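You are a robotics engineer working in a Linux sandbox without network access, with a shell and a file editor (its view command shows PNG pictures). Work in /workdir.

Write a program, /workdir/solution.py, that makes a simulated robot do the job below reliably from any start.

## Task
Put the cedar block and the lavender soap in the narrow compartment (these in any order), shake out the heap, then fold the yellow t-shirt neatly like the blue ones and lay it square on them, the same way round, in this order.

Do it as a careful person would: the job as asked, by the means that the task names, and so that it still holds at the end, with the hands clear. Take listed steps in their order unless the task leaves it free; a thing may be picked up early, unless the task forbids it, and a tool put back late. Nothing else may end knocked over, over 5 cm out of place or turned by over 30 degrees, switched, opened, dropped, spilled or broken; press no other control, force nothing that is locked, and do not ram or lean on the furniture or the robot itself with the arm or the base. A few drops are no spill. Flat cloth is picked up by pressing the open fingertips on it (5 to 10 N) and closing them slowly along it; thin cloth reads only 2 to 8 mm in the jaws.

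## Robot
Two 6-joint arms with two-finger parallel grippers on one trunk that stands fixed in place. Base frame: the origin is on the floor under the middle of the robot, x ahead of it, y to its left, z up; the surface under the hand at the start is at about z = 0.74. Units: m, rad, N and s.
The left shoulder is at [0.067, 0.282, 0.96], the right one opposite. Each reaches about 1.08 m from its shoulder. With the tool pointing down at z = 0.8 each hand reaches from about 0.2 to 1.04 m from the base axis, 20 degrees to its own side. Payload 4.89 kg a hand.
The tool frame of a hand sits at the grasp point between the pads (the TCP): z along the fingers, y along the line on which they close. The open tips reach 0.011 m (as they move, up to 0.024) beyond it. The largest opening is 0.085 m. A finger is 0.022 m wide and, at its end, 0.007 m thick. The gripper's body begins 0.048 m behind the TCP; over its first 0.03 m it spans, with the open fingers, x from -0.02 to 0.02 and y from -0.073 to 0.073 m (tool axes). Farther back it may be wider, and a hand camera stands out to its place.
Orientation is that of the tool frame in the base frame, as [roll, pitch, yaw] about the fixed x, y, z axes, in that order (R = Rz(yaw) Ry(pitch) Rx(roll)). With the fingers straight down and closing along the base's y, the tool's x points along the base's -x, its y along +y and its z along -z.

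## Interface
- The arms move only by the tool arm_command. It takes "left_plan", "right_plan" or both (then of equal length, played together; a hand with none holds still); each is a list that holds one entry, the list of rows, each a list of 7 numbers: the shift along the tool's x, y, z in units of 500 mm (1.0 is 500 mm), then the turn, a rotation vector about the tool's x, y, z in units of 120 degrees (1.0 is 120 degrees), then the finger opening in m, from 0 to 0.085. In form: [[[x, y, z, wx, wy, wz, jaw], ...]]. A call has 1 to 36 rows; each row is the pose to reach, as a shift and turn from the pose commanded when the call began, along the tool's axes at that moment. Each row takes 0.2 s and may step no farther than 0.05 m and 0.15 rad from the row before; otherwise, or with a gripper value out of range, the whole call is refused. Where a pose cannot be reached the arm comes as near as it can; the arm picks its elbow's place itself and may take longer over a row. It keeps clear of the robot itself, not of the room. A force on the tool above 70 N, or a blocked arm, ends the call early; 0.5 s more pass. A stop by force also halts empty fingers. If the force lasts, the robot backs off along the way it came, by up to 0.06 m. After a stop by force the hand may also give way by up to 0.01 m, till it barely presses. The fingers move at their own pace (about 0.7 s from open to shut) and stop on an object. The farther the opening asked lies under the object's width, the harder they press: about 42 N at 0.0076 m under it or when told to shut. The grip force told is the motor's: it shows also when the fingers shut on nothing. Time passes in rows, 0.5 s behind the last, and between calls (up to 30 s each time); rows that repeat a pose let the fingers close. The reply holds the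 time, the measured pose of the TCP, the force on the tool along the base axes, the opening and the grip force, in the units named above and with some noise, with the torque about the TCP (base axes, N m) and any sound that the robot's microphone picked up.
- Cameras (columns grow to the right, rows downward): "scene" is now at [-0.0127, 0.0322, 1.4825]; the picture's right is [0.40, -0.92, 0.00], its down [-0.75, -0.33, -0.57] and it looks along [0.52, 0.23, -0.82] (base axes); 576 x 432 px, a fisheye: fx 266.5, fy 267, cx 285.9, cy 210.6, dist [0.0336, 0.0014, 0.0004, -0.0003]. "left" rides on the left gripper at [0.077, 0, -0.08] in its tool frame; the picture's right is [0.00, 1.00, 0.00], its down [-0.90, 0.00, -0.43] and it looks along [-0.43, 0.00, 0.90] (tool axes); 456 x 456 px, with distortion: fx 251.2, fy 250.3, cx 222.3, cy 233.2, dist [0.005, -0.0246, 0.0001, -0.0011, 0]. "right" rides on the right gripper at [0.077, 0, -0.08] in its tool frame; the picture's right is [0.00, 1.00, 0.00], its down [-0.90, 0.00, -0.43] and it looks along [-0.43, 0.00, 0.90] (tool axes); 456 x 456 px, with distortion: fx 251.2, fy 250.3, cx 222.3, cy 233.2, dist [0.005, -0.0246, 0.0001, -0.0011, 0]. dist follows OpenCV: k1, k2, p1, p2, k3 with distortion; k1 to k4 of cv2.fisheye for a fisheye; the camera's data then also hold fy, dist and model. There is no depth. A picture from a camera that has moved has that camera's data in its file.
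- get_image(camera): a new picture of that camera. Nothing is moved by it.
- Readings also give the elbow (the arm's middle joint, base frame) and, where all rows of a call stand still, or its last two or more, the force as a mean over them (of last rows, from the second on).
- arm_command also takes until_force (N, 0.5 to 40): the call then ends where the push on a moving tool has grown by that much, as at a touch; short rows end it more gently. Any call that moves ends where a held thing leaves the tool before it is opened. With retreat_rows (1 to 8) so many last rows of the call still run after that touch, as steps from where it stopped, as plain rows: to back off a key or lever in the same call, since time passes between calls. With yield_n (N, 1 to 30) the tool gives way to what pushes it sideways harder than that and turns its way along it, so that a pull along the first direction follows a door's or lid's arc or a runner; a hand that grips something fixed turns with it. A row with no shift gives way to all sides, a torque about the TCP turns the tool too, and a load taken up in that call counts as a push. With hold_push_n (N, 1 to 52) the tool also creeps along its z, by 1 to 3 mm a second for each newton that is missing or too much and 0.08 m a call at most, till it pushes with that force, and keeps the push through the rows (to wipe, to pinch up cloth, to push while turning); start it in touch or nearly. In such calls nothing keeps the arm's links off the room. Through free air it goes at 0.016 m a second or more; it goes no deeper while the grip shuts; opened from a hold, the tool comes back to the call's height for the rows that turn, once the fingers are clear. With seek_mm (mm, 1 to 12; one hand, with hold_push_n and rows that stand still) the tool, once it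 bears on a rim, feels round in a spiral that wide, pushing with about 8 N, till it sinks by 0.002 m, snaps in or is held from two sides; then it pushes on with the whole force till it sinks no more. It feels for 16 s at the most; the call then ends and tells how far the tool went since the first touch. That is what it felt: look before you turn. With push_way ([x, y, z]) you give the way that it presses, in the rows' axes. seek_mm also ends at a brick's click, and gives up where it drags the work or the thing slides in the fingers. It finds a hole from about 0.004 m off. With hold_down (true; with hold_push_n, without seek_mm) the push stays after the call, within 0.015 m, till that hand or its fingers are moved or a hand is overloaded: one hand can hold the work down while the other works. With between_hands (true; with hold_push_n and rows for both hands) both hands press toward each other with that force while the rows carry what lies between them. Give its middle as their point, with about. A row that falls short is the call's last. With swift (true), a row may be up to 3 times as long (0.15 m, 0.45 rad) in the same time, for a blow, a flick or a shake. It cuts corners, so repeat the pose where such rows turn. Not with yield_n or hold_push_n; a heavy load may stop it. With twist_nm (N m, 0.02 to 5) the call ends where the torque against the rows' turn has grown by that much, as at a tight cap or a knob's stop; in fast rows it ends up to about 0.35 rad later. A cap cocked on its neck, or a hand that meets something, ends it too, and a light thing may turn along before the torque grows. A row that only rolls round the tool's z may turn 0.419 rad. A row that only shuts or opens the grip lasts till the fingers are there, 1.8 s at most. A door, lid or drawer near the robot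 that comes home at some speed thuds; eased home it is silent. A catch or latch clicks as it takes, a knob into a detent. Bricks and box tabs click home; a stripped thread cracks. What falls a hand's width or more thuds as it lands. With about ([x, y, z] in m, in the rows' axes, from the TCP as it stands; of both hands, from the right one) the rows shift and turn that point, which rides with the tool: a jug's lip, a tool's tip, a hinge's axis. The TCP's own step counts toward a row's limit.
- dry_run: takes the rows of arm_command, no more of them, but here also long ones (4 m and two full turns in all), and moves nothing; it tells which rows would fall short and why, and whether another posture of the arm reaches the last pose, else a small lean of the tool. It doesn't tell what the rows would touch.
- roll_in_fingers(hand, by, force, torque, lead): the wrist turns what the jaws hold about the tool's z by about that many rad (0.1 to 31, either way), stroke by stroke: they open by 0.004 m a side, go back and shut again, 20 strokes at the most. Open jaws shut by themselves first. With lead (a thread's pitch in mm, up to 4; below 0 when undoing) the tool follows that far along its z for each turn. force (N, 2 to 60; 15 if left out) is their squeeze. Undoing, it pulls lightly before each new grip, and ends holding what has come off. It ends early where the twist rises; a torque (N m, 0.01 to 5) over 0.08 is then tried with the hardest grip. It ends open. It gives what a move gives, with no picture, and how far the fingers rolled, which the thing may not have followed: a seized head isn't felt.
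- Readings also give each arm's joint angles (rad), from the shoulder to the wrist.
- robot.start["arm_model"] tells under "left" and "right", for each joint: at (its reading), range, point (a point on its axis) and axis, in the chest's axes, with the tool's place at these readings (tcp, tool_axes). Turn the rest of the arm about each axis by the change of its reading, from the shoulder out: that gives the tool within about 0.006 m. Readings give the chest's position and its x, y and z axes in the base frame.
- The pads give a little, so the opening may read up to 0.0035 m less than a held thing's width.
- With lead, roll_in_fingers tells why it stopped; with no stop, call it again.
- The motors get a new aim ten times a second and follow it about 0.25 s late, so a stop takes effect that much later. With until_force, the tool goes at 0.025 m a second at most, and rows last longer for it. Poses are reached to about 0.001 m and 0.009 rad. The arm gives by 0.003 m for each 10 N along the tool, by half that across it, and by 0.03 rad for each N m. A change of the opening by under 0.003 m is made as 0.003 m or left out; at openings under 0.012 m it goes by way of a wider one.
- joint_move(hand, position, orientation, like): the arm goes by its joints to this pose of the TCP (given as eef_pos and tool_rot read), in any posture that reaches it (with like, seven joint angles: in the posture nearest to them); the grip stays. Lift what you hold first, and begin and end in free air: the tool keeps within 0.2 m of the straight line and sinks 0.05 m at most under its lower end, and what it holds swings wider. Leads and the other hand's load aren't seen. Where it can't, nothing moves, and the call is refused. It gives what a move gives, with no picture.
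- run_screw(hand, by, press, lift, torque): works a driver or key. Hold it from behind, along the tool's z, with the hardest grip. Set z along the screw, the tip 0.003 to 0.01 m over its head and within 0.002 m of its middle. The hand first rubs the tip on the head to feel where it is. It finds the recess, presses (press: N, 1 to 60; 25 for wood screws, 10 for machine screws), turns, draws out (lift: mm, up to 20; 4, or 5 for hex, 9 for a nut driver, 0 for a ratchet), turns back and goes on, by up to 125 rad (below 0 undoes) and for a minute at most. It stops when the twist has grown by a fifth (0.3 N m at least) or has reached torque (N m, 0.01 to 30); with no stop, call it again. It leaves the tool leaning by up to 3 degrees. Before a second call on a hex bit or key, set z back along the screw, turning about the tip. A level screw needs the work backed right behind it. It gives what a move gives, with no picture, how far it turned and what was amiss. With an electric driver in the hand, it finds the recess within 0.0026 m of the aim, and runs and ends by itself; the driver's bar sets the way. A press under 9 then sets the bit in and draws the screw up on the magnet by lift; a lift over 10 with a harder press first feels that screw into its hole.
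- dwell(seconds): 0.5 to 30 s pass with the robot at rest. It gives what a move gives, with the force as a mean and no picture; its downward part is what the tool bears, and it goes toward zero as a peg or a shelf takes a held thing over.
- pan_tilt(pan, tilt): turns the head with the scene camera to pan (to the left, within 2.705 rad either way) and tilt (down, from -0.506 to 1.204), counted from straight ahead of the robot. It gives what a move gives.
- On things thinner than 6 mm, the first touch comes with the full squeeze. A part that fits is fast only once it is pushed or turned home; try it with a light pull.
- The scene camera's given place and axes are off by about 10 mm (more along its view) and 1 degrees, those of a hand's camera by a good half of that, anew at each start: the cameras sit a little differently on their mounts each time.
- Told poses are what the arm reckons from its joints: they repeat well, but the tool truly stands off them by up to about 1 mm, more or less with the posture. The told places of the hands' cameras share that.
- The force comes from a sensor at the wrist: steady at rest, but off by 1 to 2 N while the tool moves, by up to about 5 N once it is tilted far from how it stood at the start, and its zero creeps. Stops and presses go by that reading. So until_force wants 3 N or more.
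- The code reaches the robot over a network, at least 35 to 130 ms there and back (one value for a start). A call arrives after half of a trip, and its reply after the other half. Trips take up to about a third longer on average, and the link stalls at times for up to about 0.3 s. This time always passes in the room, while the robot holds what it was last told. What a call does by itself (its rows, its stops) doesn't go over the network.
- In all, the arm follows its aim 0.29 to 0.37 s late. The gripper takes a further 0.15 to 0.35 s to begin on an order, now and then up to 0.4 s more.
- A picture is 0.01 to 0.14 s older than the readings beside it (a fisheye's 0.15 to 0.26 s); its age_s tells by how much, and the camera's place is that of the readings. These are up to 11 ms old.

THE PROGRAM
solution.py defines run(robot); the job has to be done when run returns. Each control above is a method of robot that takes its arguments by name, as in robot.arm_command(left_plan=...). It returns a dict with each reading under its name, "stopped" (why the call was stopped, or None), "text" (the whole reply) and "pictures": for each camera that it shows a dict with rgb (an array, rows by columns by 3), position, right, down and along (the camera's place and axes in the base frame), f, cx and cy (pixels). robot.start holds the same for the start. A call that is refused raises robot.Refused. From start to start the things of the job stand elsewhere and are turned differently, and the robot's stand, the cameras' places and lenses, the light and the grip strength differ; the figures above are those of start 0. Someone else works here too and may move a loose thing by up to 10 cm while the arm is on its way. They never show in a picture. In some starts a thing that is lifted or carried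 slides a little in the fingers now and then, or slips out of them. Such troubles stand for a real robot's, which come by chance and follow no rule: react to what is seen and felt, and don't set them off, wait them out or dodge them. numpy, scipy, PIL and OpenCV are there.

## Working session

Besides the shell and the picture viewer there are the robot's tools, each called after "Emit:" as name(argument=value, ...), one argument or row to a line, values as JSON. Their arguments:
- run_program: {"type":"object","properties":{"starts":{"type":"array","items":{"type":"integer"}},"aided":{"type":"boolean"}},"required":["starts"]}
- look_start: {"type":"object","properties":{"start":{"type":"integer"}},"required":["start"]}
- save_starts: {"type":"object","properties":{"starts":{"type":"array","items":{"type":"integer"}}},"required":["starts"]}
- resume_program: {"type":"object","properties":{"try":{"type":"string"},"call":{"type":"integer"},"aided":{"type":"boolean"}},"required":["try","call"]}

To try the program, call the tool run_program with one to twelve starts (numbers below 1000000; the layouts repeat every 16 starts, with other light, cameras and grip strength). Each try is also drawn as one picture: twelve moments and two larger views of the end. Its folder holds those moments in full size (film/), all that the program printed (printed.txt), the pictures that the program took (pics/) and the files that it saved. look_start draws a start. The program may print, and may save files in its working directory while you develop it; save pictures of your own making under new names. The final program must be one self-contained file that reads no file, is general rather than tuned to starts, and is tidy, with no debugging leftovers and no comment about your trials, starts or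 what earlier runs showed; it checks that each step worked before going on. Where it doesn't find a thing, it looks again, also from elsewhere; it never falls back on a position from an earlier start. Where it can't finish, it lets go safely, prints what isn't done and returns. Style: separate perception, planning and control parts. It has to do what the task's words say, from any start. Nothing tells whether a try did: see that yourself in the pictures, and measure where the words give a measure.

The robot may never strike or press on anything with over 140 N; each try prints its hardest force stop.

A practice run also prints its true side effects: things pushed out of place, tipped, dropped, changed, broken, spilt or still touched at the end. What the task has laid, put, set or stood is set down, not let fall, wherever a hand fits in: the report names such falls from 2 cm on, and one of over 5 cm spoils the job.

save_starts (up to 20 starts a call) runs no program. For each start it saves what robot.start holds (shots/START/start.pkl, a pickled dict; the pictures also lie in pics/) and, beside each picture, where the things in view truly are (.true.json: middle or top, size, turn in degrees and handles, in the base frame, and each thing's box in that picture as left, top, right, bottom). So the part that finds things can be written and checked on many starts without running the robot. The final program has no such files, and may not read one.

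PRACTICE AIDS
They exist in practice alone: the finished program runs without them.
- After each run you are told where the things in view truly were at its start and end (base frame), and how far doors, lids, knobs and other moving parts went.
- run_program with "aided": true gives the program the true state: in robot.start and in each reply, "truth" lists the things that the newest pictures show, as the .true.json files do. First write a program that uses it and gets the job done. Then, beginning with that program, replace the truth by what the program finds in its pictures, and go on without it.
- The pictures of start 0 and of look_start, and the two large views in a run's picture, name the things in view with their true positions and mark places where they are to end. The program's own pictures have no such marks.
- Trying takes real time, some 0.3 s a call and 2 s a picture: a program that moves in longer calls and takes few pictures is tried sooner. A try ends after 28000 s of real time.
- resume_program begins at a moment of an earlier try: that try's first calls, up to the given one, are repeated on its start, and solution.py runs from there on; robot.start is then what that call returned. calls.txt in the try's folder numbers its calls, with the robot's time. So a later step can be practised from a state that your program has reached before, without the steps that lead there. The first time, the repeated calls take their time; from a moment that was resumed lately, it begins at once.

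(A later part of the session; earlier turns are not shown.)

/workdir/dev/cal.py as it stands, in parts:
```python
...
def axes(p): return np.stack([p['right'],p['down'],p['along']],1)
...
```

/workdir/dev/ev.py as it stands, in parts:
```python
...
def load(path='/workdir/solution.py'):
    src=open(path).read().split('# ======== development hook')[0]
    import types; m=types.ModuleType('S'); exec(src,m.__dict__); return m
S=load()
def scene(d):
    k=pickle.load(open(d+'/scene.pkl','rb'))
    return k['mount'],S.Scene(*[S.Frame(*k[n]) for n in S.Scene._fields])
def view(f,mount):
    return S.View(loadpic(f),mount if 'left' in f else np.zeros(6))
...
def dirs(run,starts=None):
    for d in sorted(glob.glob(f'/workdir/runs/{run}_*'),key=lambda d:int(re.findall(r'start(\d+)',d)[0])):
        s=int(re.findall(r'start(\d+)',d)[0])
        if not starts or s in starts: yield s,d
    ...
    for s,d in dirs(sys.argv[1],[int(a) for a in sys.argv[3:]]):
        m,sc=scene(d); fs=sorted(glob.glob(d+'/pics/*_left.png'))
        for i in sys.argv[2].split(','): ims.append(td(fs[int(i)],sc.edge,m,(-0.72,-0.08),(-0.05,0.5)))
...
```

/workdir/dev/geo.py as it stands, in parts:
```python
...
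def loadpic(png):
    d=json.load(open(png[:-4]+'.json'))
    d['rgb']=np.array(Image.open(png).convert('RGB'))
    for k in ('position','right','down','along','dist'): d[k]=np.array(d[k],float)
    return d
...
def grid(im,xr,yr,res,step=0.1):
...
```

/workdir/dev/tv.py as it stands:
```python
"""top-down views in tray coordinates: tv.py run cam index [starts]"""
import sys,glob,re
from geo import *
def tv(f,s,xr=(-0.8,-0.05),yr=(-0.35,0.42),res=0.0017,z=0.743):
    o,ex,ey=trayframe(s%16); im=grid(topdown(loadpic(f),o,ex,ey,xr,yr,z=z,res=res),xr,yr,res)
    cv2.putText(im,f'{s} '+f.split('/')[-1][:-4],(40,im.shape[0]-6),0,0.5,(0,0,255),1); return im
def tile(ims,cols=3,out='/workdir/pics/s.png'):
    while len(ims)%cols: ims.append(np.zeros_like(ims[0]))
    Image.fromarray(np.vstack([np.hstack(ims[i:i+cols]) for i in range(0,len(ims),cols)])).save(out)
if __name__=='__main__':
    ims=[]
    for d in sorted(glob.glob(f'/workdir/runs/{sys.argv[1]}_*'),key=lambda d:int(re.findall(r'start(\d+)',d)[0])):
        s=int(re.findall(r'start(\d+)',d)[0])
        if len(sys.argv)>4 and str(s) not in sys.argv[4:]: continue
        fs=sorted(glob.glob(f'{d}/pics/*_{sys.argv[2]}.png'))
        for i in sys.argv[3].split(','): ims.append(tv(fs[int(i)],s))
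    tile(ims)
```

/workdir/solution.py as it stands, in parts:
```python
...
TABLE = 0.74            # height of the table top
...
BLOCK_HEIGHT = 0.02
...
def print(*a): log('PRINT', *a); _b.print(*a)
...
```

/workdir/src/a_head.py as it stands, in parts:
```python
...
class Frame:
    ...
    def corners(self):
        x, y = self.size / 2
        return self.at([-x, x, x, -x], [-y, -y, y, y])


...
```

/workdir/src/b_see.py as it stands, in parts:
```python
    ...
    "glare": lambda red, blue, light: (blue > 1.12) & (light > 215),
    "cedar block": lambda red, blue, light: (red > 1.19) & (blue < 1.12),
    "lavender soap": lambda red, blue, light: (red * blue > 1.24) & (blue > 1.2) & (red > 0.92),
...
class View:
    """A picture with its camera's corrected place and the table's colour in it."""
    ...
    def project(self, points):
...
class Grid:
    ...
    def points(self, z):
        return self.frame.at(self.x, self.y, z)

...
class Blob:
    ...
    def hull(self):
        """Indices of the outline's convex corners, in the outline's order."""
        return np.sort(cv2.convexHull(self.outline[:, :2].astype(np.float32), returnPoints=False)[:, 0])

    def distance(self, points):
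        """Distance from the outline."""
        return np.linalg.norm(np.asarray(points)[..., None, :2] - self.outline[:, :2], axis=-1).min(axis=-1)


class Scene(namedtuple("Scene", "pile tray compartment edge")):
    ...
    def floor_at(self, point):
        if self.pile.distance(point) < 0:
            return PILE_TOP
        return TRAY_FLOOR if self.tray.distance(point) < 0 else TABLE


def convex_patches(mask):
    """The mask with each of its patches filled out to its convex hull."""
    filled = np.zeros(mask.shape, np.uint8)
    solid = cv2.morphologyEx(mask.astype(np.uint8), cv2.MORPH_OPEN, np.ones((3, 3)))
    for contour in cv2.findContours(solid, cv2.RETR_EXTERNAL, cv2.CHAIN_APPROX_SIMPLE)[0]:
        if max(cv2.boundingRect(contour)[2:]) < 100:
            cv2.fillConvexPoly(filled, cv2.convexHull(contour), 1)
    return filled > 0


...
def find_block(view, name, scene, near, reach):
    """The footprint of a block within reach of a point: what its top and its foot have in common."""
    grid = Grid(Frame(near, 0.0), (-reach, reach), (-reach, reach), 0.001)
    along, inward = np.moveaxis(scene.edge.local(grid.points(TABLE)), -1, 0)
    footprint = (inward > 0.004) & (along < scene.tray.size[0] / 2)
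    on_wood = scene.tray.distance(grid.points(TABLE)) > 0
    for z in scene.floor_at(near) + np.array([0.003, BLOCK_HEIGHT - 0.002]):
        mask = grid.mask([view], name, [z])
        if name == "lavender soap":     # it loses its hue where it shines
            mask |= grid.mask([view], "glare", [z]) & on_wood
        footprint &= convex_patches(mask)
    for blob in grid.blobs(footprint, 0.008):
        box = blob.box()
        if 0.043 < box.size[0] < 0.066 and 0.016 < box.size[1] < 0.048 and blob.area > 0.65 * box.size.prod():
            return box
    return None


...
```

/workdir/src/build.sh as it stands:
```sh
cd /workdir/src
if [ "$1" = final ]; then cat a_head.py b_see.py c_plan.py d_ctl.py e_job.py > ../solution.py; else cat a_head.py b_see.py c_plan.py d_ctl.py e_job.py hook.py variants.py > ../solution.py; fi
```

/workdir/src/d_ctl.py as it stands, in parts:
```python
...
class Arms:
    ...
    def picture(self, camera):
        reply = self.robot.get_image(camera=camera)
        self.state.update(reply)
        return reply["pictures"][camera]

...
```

View /workdir/pics/s.png

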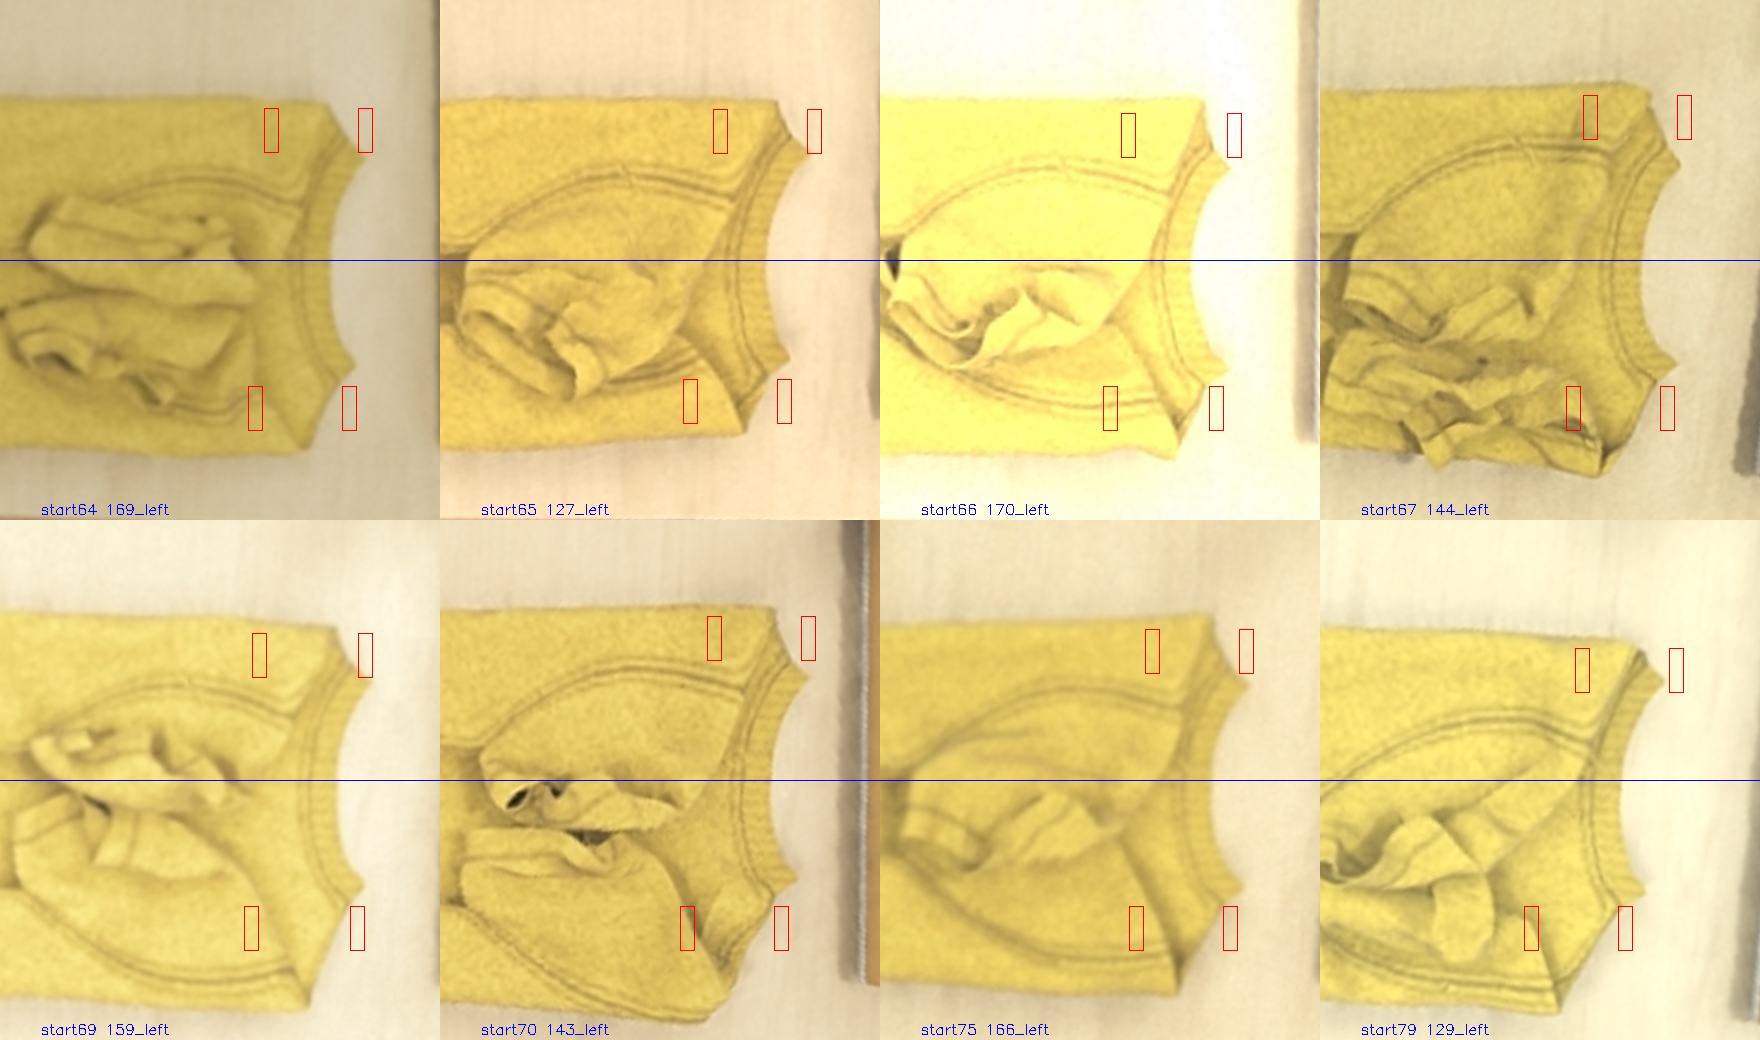

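View /workdir/runs/015_start69/film.png

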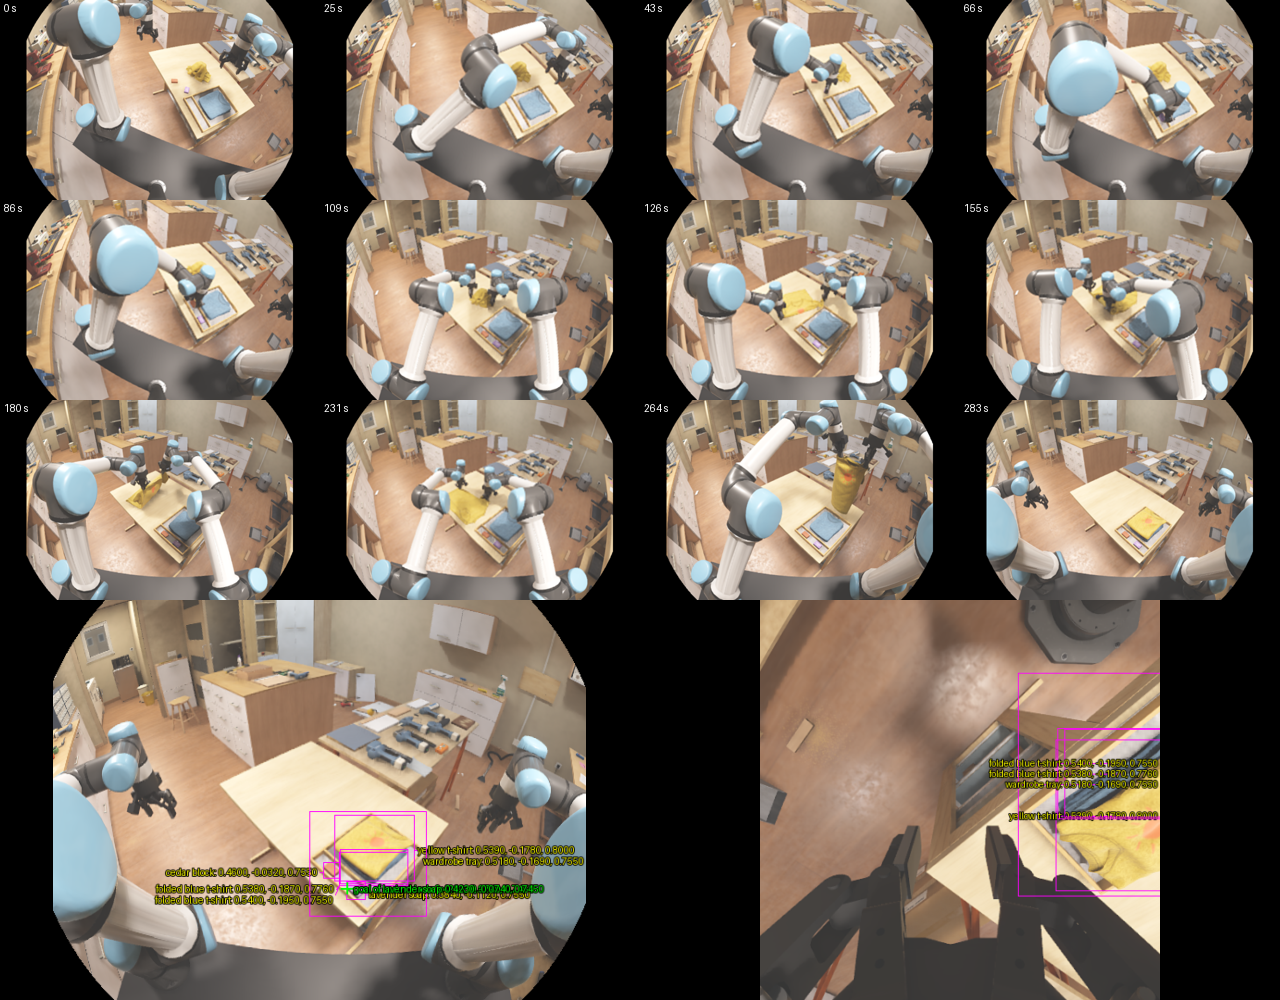

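```bash
cd /workdir/runs; for s in 69 77; do echo == $s; grep -B4 -A2 "left the tool" 015_start$s/log.txt | cut -c1-230 | head -9; done; echo == 72; grep -E "GRIP|set_block_down.*until|grip_block.*until|PRINT" 015_start72/log.txt | cut -c1-200 | head -16; echo == 71; grep -A6 -m1 "shake_out_by_side" 015_start71/log.txt | cut -c1-250; grep -m3 PINCH 015_start71/log.txt; echo == 66;  grep -E "GRIP|PRINT" 015_start66/log.txt | cut -c1-200
```

```text
== 69
   GRIP lavender soap [0.589 0.05  0.   ] [0.054 0.036] room 0.014 width 0.054 [-0.  0.  0.]
t=37.6 real=57 grip_block n=14 {} l:[0.589 0.05  0.792] F[-0. -0.  0.] gap 0.0696  
t=41.0 real=62 grip_block n=13 {'until_force': 6} l:[0.589 0.05  0.741] F[-1.  0.  1.] gap 0.0696  
t=42.8 real=64 grip_block n=1 {} l:[0.589 0.05  0.741] F[-1.  0.  1.] gap 0.0525  
t=47.0 real=71 set_block_down n=16 {} l:[ 0.388 -0.105  0.781] F[-0.  0.  0.] gap 0.0396 stopped in row 16 (left hand): the held thing left the tool; the commanded pose is now the measured one ['stopped in row 16 (left hand): the 
PRINT Trying again: stopped in row 16 (left hand): the held thing left the tool; the commanded pose is now the measured one
t=48.3 real=73 stow_blocks n=1 {} l:[ 0.388 -0.105  0.781] F[-0.  0.  0.] gap 0.0516 r:[ 0.45 -0.5   0.98] F[ 0. -0. -0.] gap 0.0852  
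t=49.8 real=75 stow_blocks n=4 {} l:[ 0.388 -0.105  0.92 ] F[-0. -0.  0.] gap 0.0516 r:[ 0.45 -0.5   0.98] F[ 0. -0. -0.] gap 0.0852  
== 77
   GRIP cedar block [0.71  0.156 0.   ] [0.051 0.034] room 0.082 width 0.051 [-0. -0.  0.]
t=70.2 real=102 grip_block n=18 {} l:[0.71  0.156 0.791] F[ 0. -0. -0.] gap 0.0648  
t=73.8 real=106 grip_block n=13 {'until_force': 6} l:[0.71  0.156 0.741] F[ 0. -0.  0.] gap 0.0648  
t=75.2 real=109 grip_block n=1 {} l:[0.71  0.156 0.741] F[-0. -0.  0.] gap 0.0500  
t=78.2 real=113 set_block_down n=15 {} l:[0.644 0.081 0.781] F[-0. -0.  0.] gap 0.0360 stopped in row 12 (left hand): the held thing left the tool; the commanded pose is now the measured one ['stopped in row 12 (left hand): the he
PRINT Trying again: stopped in row 12 (left hand): the held thing left the tool; the commanded pose is now the measured one
t=79.5 real=114 stow_blocks n=1 {} l:[0.644 0.08  0.781] F[ 0. -0.  0.] gap 0.0480 r:[ 0.45 -0.5   0.98] F[0. 0. 0.] gap 0.0852  
t=81.1 real=116 stow_blocks n=4 {} l:[0.644 0.081 0.92 ] F[ 0.  0. -0.] gap 0.0480 r:[ 0.45 -0.5   0.98] F[-0.  0.  0.] gap 0.0852  
== 72
   GRIP lavender soap [0.594 0.217 0.   ] [0.054 0.036] room 0.008 width 0.054 [ 0.    -0.004 -0.   ]
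t=43.1 real=64 grip_block n=13 {'until_force': 6} l:[0.596 0.222 0.741] F[ 0. -0.  0.] gap 0.0680  
t=51.1 real=76 set_block_down n=10 {'until_force': 6} l:[0.418 0.052 0.746] F[0. 0. 1.] gap 0.0520 stopped in row 10 (left hand): the force on the tool changed by as much as was asked; the commanded p
   GRIP cedar block [0.68  0.297 0.   ] [0.05  0.032] room 0.034 width 0.050 [-0.  0.  0.]
t=64.6 real=94 grip_block n=13 {'until_force': 6} l:[0.68  0.296 0.741] F[ 0. -0.  0.] gap 0.0640  
t=71.6 real=104 set_block_down n=10 {'until_force': 6} l:[0.421 0.049 0.766] F[0. 0. 2.] gap 0.0500 stopped in row 6 (left hand): the force on the tool changed by as much as was asked; the commanded p
t=78.0 real=113 set_block_down n=12 {'until_force': 6} l:[0.682 0.298 0.741] F[0. 0. 1.] gap 0.0500 stopped in row 12 (left hand): the force on the tool changed by as much as was asked; the commanded 
   GRIP cedar block [0.681 0.299 0.   ] [0.05  0.032] room 0.037 width 0.050 [-0.  0.  0.]
t=90.8 real=129 grip_block n=13 {'until_force': 6} l:[0.683 0.298 0.741] F[0. 0. 0.] gap 0.0636  
t=97.6 real=140 set_block_down n=10 {'until_force': 6} l:[0.42  0.049 0.766] F[ 0. -0.  1.] gap 0.0500 stopped in row 6 (left hand): the force on the tool changed by as much as was asked; the commande
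t=103.8 real=150 set_block_down n=11 {'until_force': 6} l:[0.682 0.298 0.741] F[ 0. -0.  1.] gap 0.0500 stopped in row 11 (left hand): the force on the tool changed by as much as was asked; the comman
   GRIP cedar block [0.682 0.299 0.   ] [0.05  0.032] room 0.037 width 0.050 [-0.  0.  0.]
t=116.5 real=166 grip_block n=13 {'until_force': 6} l:[0.682 0.298 0.741] F[ 0. -0.  0.] gap 0.0632  
t=123.4 real=176 set_block_down n=11 {'until_force': 6} l:[0.42  0.05  0.766] F[-0. -0.  1.] gap 0.0500 stopped in row 7 (left hand): the force on the tool changed by as much as was asked; the command
t=130.0 real=186 set_block_down n=12 {'until_force': 6} l:[0.68  0.299 0.741] F[ 0. -0.  0.] gap 0.0500 stopped in row 12 (left hand): the force on the tool changed by as much as was asked; the comman
   GRIP cedar block [0.679 0.301 0.   ] [0.05  0.031] room 0.038 width 0.050 [-0.  0.  0.]
== 71
   PINCH left [-0.396  0.268] twist -0.00 tilt 0.00 right [-0.197  0.34 ] twist -0.00 tilt 0.00
   PINCH left [-0.465  0.196] twist 0.40 tilt 0.30 right [-0.467  0.142] twist -0.30 tilt 0.65
   PINCH left [-0.465  0.196] twist 0.30 tilt 0.20 right [-0.469  0.144] twist -0.40 tilt 0.75
== 66
   GRIP lavender soap [0.449 0.035 0.   ] [0.053 0.037] room 0.015 width 0.053 [-0.  0.  0.]
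   GRIP cedar block [0.541 0.027 0.   ] [0.051 0.033] room 0.060 width 0.051 [-0.  0.  0.]
PRINT Trying again: the cedar block has moved
PRINT Trying again: the cedar block cannot be seen
   GRIP cedar block [0.463 0.019 0.   ] [0.05  0.032] room 0.003 width 0.050 [-0.004  0.001  0.   ]
PRINT Edges: [-0.09   0.086 -0.104  0.126]
PRINT Done.
```

```bash
cd /workdir/runs; for s in 64 65 66 67 69 70 75 77 79; do echo == $s; grep -E "OUTLINE|TRUE (fold_side|lay_strip)" 015_start$s/log.txt | grep -A1 -E "TRUE (fold_side)" | grep -v '^--' | cut -c1-260 | sed -e 's/top.*corners.*//' ; done 2>&1 | head -50
```

```text
== 64
== 65
== 66
== 67
== 69
== 70
== 75
== 77
== 79
```

```bash
cd /workdir/dev; cat crop.py; for s in 68 67 69 75 64 77; do ls ../runs/015_start$s/pics | grep scene | tr '\n' ' '; echo; done; grep -E "shake_out_by_side|PINCH" ../runs/015_start68/log.txt | sed -n 1,12p | cut -c1-260
```

```text
"""undistorted zoom of a scene picture around a point: used for hanging cloth"""
import sys,glob,re
from geo import *
from tv import tile
def zoom(f,P,half=0.33,n=440):
    p=loadpic(f); P=np.array(P,float); d=P-p['position']; d/=np.linalg.norm(d)
    r=np.cross(d,[0,0,1.]); r/=np.linalg.norm(r); u=np.cross(r,d)
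    a=np.linspace(-half,half,n); X,Y=np.meshgrid(a,-a)
    uv=project(p,P+X[...,None]*r+Y[...,None]*u).astype(np.float32)
    im=cv2.remap(p['rgb'],uv[...,0],uv[...,1],cv2.INTER_CUBIC)
    cv2.putText(im,f.split('/')[-3][4:]+' '+f.split('/')[-1][:-4],(4,n-6),0,0.5,(0,0,255),1); return im
if __name__=='__main__':
    ims=[]; x,y,z=map(float,sys.argv[3].split(','))
    for d in sorted(glob.glob(f'/workdir/runs/{sys.argv[1]}_*'),key=lambda d:int(re.findall(r'start(\d+)',d)[0])):
        s=int(re.findall(r'start(\d+)',d)[0]); o,ex,ey=trayframe(s%16)
        if len(sys.argv)>4 and str(s) not in sys.argv[4:]: continue
        fs=sorted(glob.glob(f'{d}/pics/*_scene.png'))
        for i in sys.argv[2].split(','): ims.append(zoom(fs[int(i)],np.r_[o+x*ex+y*ey,z]))
    tile(ims)
000_scene.json 000_scene.png 088_scene.json 088_scene.png 103_scene.json 103_scene.png 147_scene.json 147_scene.png 
000_scene.json 000_scene.png 076_scene.json 076_scene.png 093_scene.json 093_scene.png 112_scene.json 112_scene.png 151_scene.json 151_scene.png 155_scene.json 155_scene.png 159_scene.json 159_scene.png 167_scene.json 167_scene.png 
000_scene.json 000_scene.png 094_scene.json 094_scene.png 109_scene.json 109_scene.png 127_scene.json 127_scene.png 166_scene.json 166_scene.png 170_scene.json 170_scene.png 174_scene.json 174_scene.png 182_scene.json 182_scene.png 
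000_scene.json 000_scene.png 084_scene.json 084_scene.png 099_scene.json 099_scene.png 117_scene.json 117_scene.png 135_scene.json 135_scene.png 173_scene.json 173_scene.png 177_scene.json 177_scene.png 181_scene.json 181_scene.png 189_scene.json 189_scene.png 
000_scene.json 000_scene.png 075_scene.json 075_scene.png 092_scene.json 092_scene.png 111_scene.json 111_scene.png 129_scene.json 129_scene.png 176_scene.json 176_scene.png 180_scene.json 180_scene.png 184_scene.json 184_scene.png 192_scene.json 192_scene.png 
000_scene.json 000_scene.png 098_scene.json 098_scene.png 132_scene.json 132_scene.png 149_scene.json 149_scene.png 187_scene.json 187_scene.png 191_scene.json 191_scene.png 195_scene.json 195_scene.png 203_scene.json 203_scene.png 
   PINCH left [-0.429  0.196] twist 0.00 tilt 0.00 right [-0.238  0.289] twist -0.00 tilt 0.00
   PINCH left [-0.446  0.127] twist 0.00 tilt 0.10 right [-0.298  0.039] twist -0.00 tilt 0.05
t=153.1 real=419 shake_out_by_side n=17 {} l:[0.945 0.268 0.888] F[-0.  0. -1.] gap 0.0396 r:[0.663 0.198 0.884] F[-0. -0. -0.] gap 0.0300  
t=154.9 real=425 shake_out_by_side n=5 {} l:[0.885 0.253 0.749] F[-0. -0. -1.] gap 0.0396 r:[0.724 0.214 0.749] F[-0. -0.  1.] gap 0.0300  
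t=156.7 real=439 shake_out_by_side n=5 {'hold_push_n': 7} l:[0.885 0.253 0.743] F[ 0. -0.  6.] gap 0.0400 r:[0.724 0.214 0.746] F[-0. -1.  5.] gap 0.0300  
t=158.3 real=458 shake_out_by_side n=1 {'hold_push_n': 7} l:[0.885 0.252 0.745] F[ 0. -2.  8.] gap 0.0032 r:[0.725 0.214 0.746] F[ 0. -2.  6.] gap 0.0036  
t=163.1 real=507 shake_out_by_side n=20 {} l:[0.84  0.352 1.279] F[-8. -6. -6.] gap 0.0032 r:[0.657 0.173 1.154] F[5. 6. 4.] gap 0.0032  
t=166.5 real=536 shake_out_by_side n=8 {'swift': True} l:[0.839 0.358 1.285] F[-9. -8. -6.] gap 0.0032 r:[0.653 0.171 1.156] F[7. 8. 6.] gap 0.0032  
   TRUE shake_out_by_side [-0.525  0.018  1.282] [-0.497  0.067  1.002] [-0.438  0.03   0.833] [-0.239  0.007  1.172] [-0.307  0.042  0.975] open 0.13 top 1.311 corners [-0.524  0.071] [-0.539 -0.022] [-0.221 -0.001] [-0.215  0.034]
t=176.6 real=623 shake_out_by_side n=40 {} l:[0.895 0.399 0.751] F[-12. -11.  -0.] gap 0.0032 r:[0.684 0.187 0.751] F[11. 11.  1.] gap 0.0023  
t=178.5 real=638 shake_out_by_side n=1 {} l:[0.898 0.404 0.756] F[-1. -0. -1.] gap 0.0456 r:[0.68  0.183 0.752] F[ 0. -1.  0.] gap 0.0456  
t=180.8 real=645 shake_out_by_side n=3 {} l:[0.883 0.417 0.842] F[-1. -0. -1.] gap 0.0456 r:[0.666 0.198 0.84 ] F[ 0. -0. -0.] gap 0.0456  
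```

```bash
cd /workdir/dev; for s in 64 65 66 67 68 69 70 75 77 79; do echo -n "$s "; grep -E "shake_out_by_side n=(8 |[34][0-9] )" ../runs/015_start$s/log.txt | head -2 | sed -e 's/.*l:\[[^]]*\] //' -e 's/r:\[[^]]*\]//' | cut -c1-90 | tr '\n' '|'; echo; done; python crop.py 015 2 -0.35,-0.18,1.08 64 65 66 67 68 69 70 75
```

```text
64 F[-2. -3. -2.] gap 0.0040  F[2. 3. 2.] gap 0.0032  |F[-2. -2.  0.] gap 0.0040  F[2. 1. 1.] gap 0.0032  |
65 F[ 0. -1. -0.] gap 0.0031  F[0. 0. 0.] gap 0.0031  |F[ 1. -2.  0.] gap 0.0031  F[ 1. -0.  1.] gap 0.0031  |
66 F[-0.  0. -1.] gap 0.0035  F[-1. -0. -1.] gap 0.0032  |F[0. 0. 0.] gap 0.0035  F[-0. -1.  0.] gap 0.0032  |
67 F[-2. -1. -0.] gap 0.0044  F[-1.  0.  0.] gap 0.0033  |F[ 0. -1. -0.] gap 0.0041  F[ 0. -0.  0.] gap 0.0033  |
68 F[-9. -8. -6.] gap 0.0032  F[7. 8. 6.] gap 0.0032  |F[-12. -11.  -0.] gap 0.0032  F[11. 11.  1.] gap 0.0023  |
69 F[-0. -1. -1.] gap 0.0027  F[0. 0. 0.] gap 0.0021  |F[-0. -1.  1.] gap 0.0027  F[ 1. -0.  0.] gap 0.0021  |
70 F[-1.  0.  1.] gap 0.0037  F[-0.  2.  0.] gap 0.0031  |F[-0.  0.  0.] gap 0.0041  F[0. 0. 0.] gap 0.0031  |
75 F[-1.  0. -2.] gap 0.0040  F[1. 0. 0.] gap 0.0025  |F[-0. -1. -0.] gap 0.0040  F[ 1. -0.  0.] gap 0.0025  |
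77 F[-2. -0. -2.] gap 0.0028  F[2. 0. 2.] gap 0.0032  |F[-2. -2. -0.] gap 0.0028  F[2. 1. 2.] gap 0.0028  |
79 F[ 0. -0. -1.] gap 0.0029  F[1. 0. 0.] gap 0.0023  |F[ 0. -0. -0.] gap 0.0029  F[ 1.  0. -0.] gap 0.0023  |
```

View /workdir/pics/s.png

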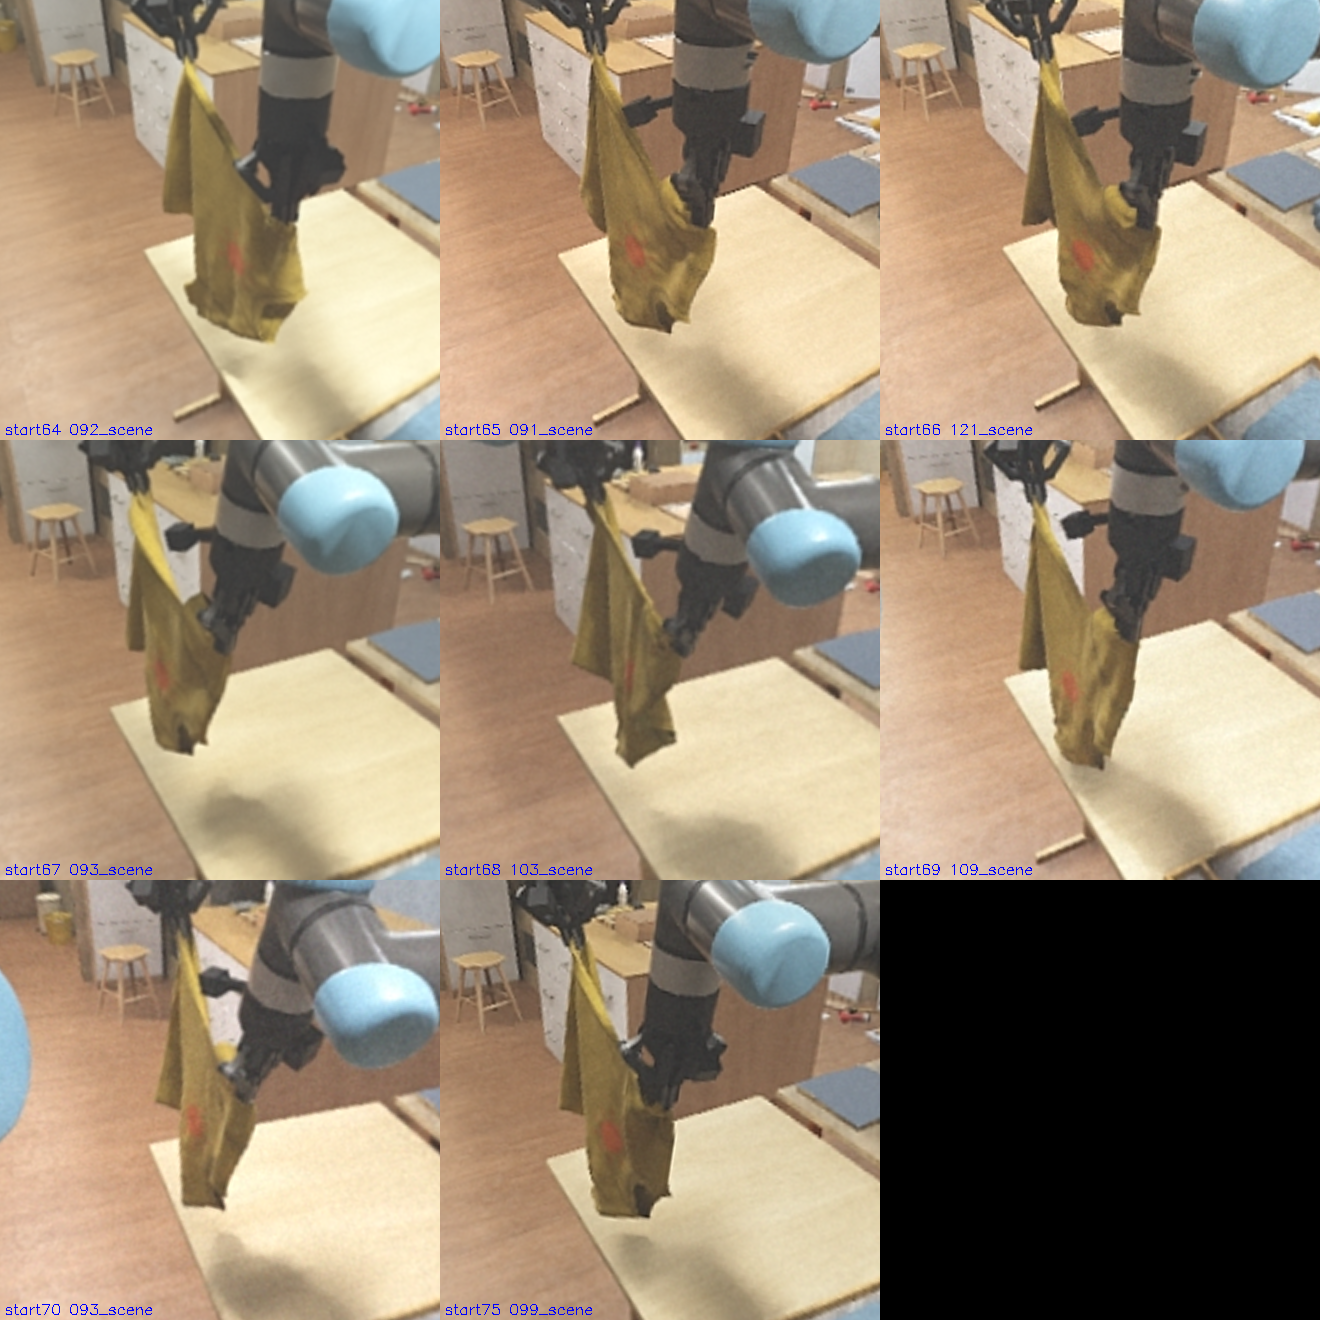

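```bash
cd /workdir/dev; cat > bl.py <<'EOF'
"""bl.py RUN start first last: block views with what is found"""
from ev import *
ims=[]
for spec in sys.argv[2:]:
    s,a,b=map(int,spec.split(':'))
    _,d=next(dirs(sys.argv[1],[s])); m,sc=scene(d)
    for f in sorted(glob.glob(d+'/pics/*_left.png'))[a:b]:
        v=view(f,m); c=v.position+v.axes[:,2]*(v.position[2]-0.74)/-v.axes[2,2]; im=v.picture['rgb'].copy()
        for n,col in zip(S.BLOCKS,((0,0,255),(255,0,0))):
            r=S.find_block(v,n,sc,c,0.22)
            if r: 
                k=r.corners(); k[:,2]=0.76; cv2.polylines(im,[np.array(v.project(k)).T.astype(np.int32)],True,col,1)
        cv2.putText(im,f'{s} '+f[-12:-9],(4,450),0,0.5,(0,255,0),1); ims.append(im)
tile(ims,4)
EOF
python bl.py 015 72:11:15 66:14:22
```

```text
(no output)
```

View /workdir/pics/s.png

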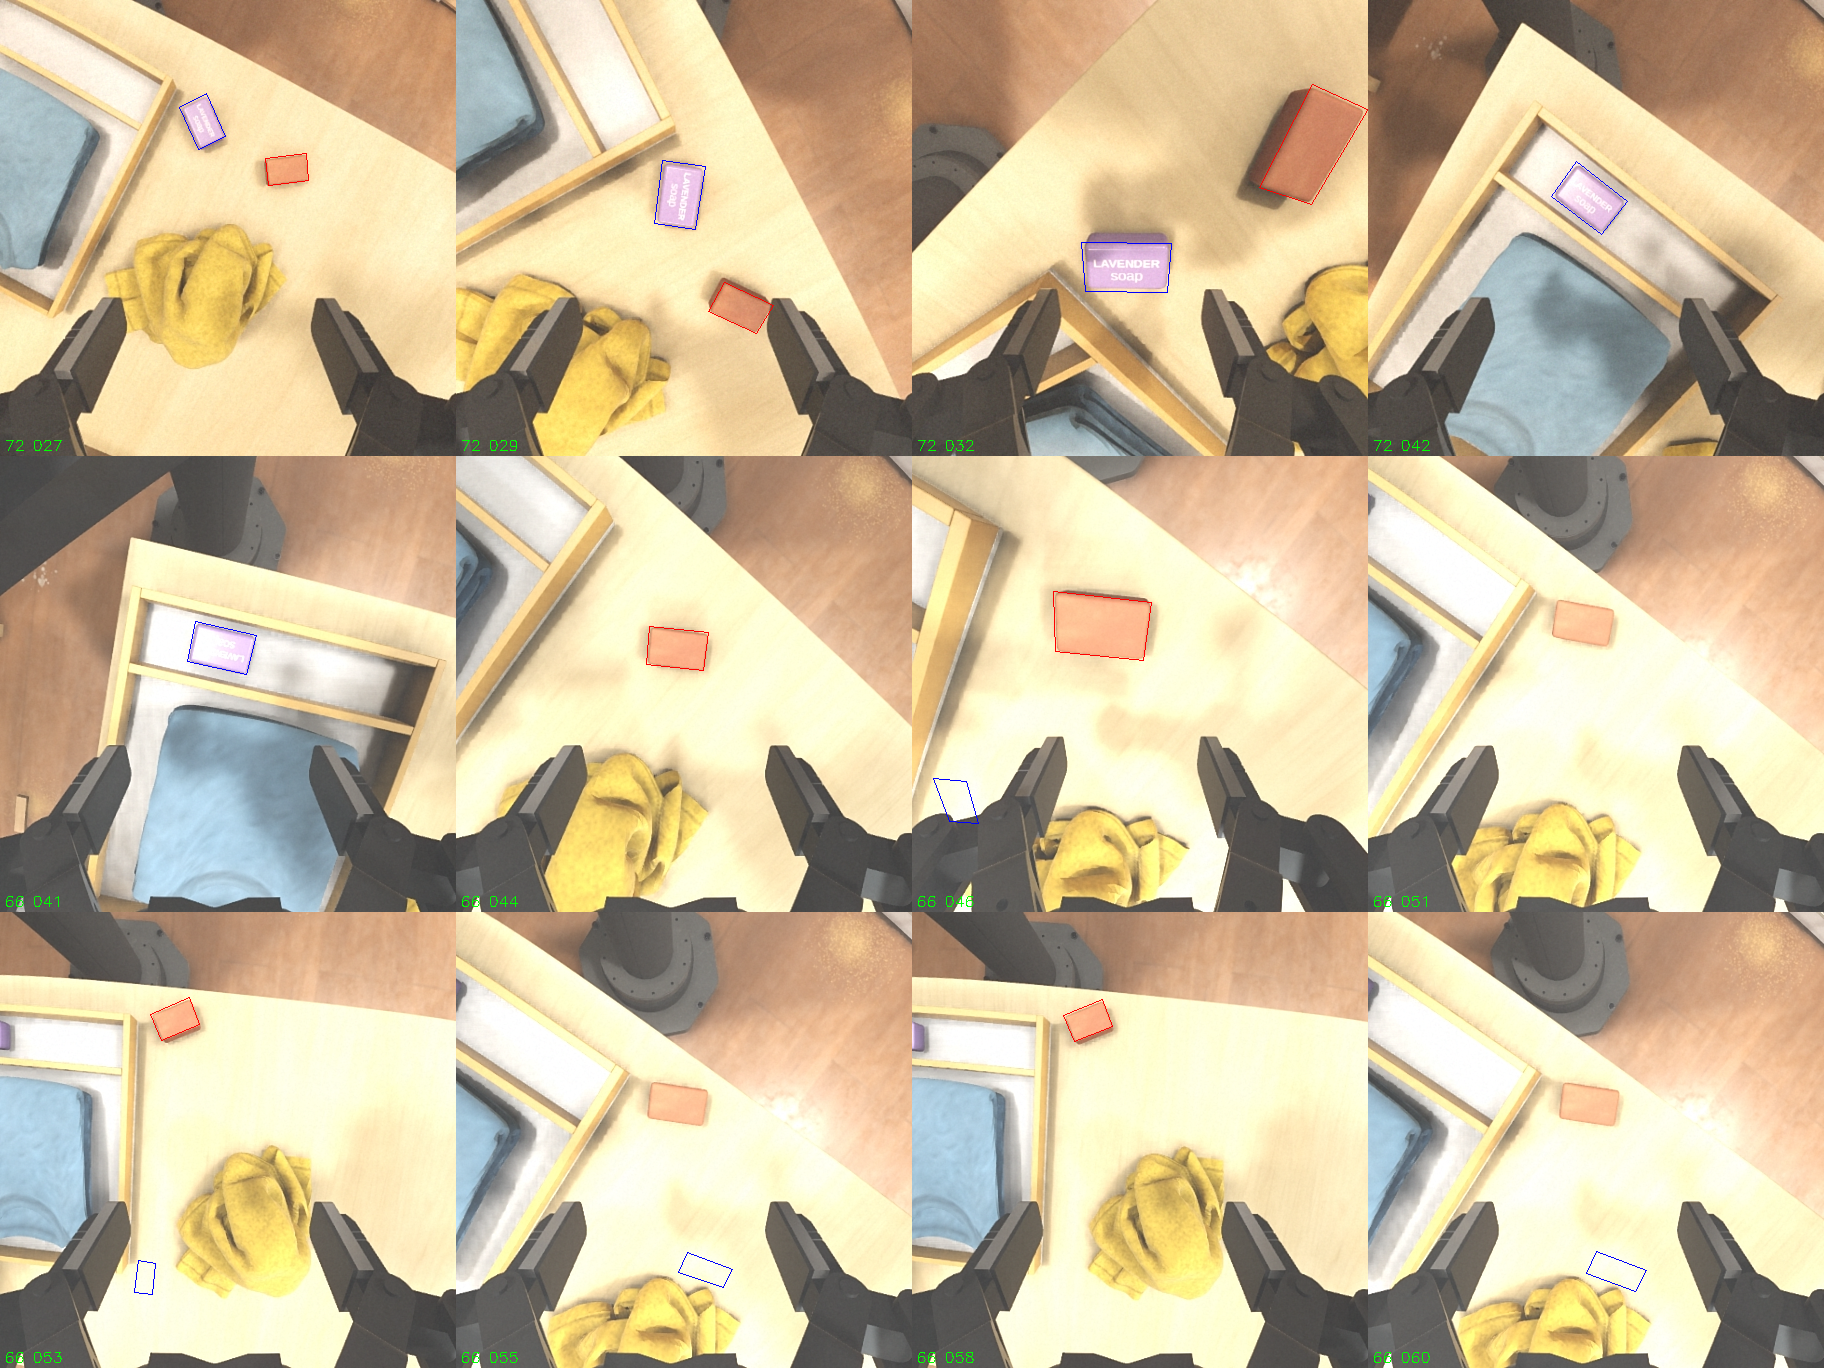

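```bash
cd /workdir/src; cp ../solution.py ../dev/sol015.py; python - <<'EOF'
s=open('b_see.py').read()
s=s.replace('''"cedar block": lambda red, blue, light: (red > 1.19) & (blue < 1.12),''','''"cedar block": lambda red, blue, light: (red > np.where((light > 185) & (blue > 0.85), 1.13, 1.19)) & (blue < 1.12),''')
s=s.replace('''    on_wood = scene.tray.distance(grid.points(TABLE)) > 0
    for z in scene.floor_at(near) + np.array([0.003, BLOCK_HEIGHT - 0.002]):
        mask = grid.mask([view], name, [z])
        if name == "lavender soap":     # it loses its hue where it shines
            mask |= grid.mask([view], "glare", [z]) & on_wood
        footprint &= convex_patches(mask)
''','''    on_wood = scene.tray.distance(grid.points(TABLE)) > 0
    for z in scene.floor_at(near) + np.array([0.003, BLOCK_HEIGHT - 0.002]):
        coloured = grid.mask([view], name, [z])
        shining = grid.mask([view], "glare", [z]) & on_wood & (name == "lavender soap")
        footprint &= convex_patches(coloured | shining, coloured)
''')
s=s.replace('''def convex_patches(mask):
    """The mask with each of its patches filled out to its convex hull."""
    filled = np.zeros(mask.shape, np.uint8)
    solid = cv2.morphologyEx(mask.astype(np.uint8), cv2.MORPH_OPEN, np.ones((3, 3)))
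    for contour in cv2.findContours(solid, cv2.RETR_EXTERNAL, cv2.CHAIN_APPROX_SIMPLE)[0]:
        if max(cv2.boundingRect(contour)[2:]) < 100:
            cv2.fillConvexPoly(filled, cv2.convexHull(contour), 1)
    return filled > 0
''','''def convex_patches(mask, sure):
    """The mask's small patches that have a fair share of sure cells, filled out to their convex hulls."""
    filled = np.zeros(mask.shape, bool)
    solid = cv2.morphologyEx(mask.astype(np.uint8), cv2.MORPH_OPEN, np.ones((3, 3)))
    for contour in cv2.findContours(solid, cv2.RETR_EXTERNAL, cv2.CHAIN_APPROX_SIMPLE)[0]:
        if 12 < max(cv2.boundingRect(contour)[2:]) < 100:
            patch = cv2.fillConvexPoly(np.zeros_like(solid), cv2.convexHull(contour), 1) > 0
            filled |= patch & (sure[patch].mean() > 0.1)
    return filled
''')
open('b_see.py','w').write(s)
EOF
bash build.sh; cd ../dev; cat > blcmp.py <<'EOF'
from ev import *
O=load('/workdir/dev/sol015.py'); ims=[]; n=0
for run in sys.argv[1:]:
  for s,d in dirs(run):
    try: m,sc=scene(d)
    except Exception: continue
    sf=sorted(glob.glob(d+'/pics/*_scene.png')); end=sf[1][-13:-10] if len(sf)>1 else '999'
    for f in [f for f in sorted(glob.glob(d+'/pics/*_left.png'))[11:] if f[-12:-9]<end][:-3][:14]:
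        v=view(f,m); c=v.position+v.axes[:,2]*(v.position[2]-0.74)/-v.axes[2,2]; im=v.picture['rgb'].copy(); diff=False
        vo=O.View(loadpic(f),m); n+=1
        for nm in S.BLOCKS:
            a,b=O.find_block(vo,nm,sc,c,0.16),S.find_block(v,nm,sc,c,0.16)
            if (a is None)!=(b is None) or (a and np.linalg.norm(a.origin-b.origin)+np.abs(a.size-b.size).max()>0.003):
                diff=True
                for r,col in ((a,(0,0,255)),(b,(255,0,0))):
                    if r: k=r.corners(); k[:,2]=0.76; cv2.polylines(im,[np.array(v.project(k)).T.astype(np.int32)],True,col,1)
        if diff: cv2.putText(im,f'{s} '+f[-12:-9],(4,450),0,0.8,(0,255,0),2); ims.append(cv2.resize(im[:, :],(300,300),interpolation=cv2.INTER_AREA))
print(n,len(ims)); tile(ims[:24],6)
EOF
time python blcmp.py 014 015
```

```text
210 9
real	1m22.564s
user	1m6.068s
sys	0m19.539s
```

View /workdir/pics/s.png

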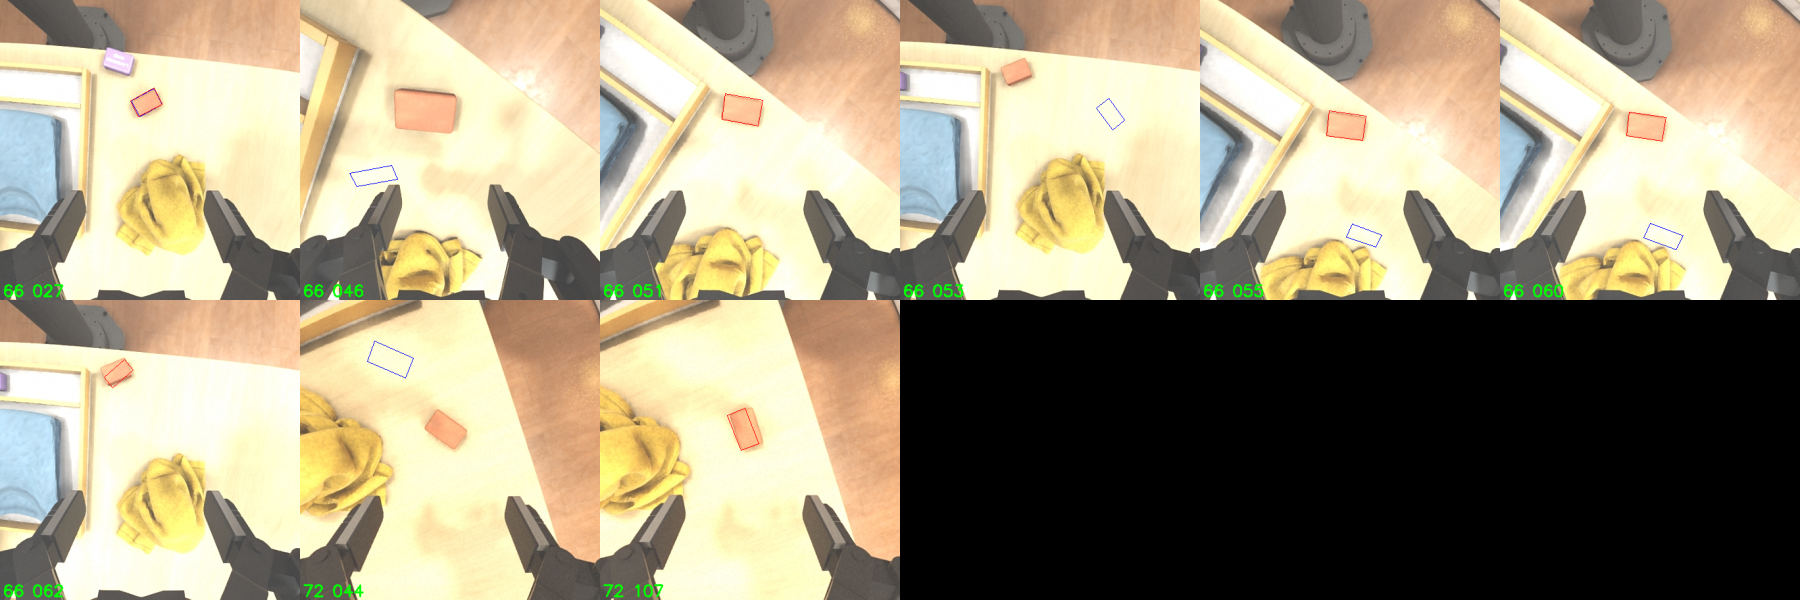

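```bash
cd /workdir/src; python - <<'EOF'
s=open('b_see.py').read()
s=s.replace('''(red > np.where((light > 185) & (blue > 0.85), 1.13, 1.19)) & (blue < 1.12),''','''(red > np.interp(light * (blue > 0.85), (160, 205), (1.19, 1.09))) & (blue < 1.12),''')
open('b_see.py','w').write(s)
EOF
bash build.sh; cd ../dev; python blcmp.py 013 014 015
```

```text
333 9
```

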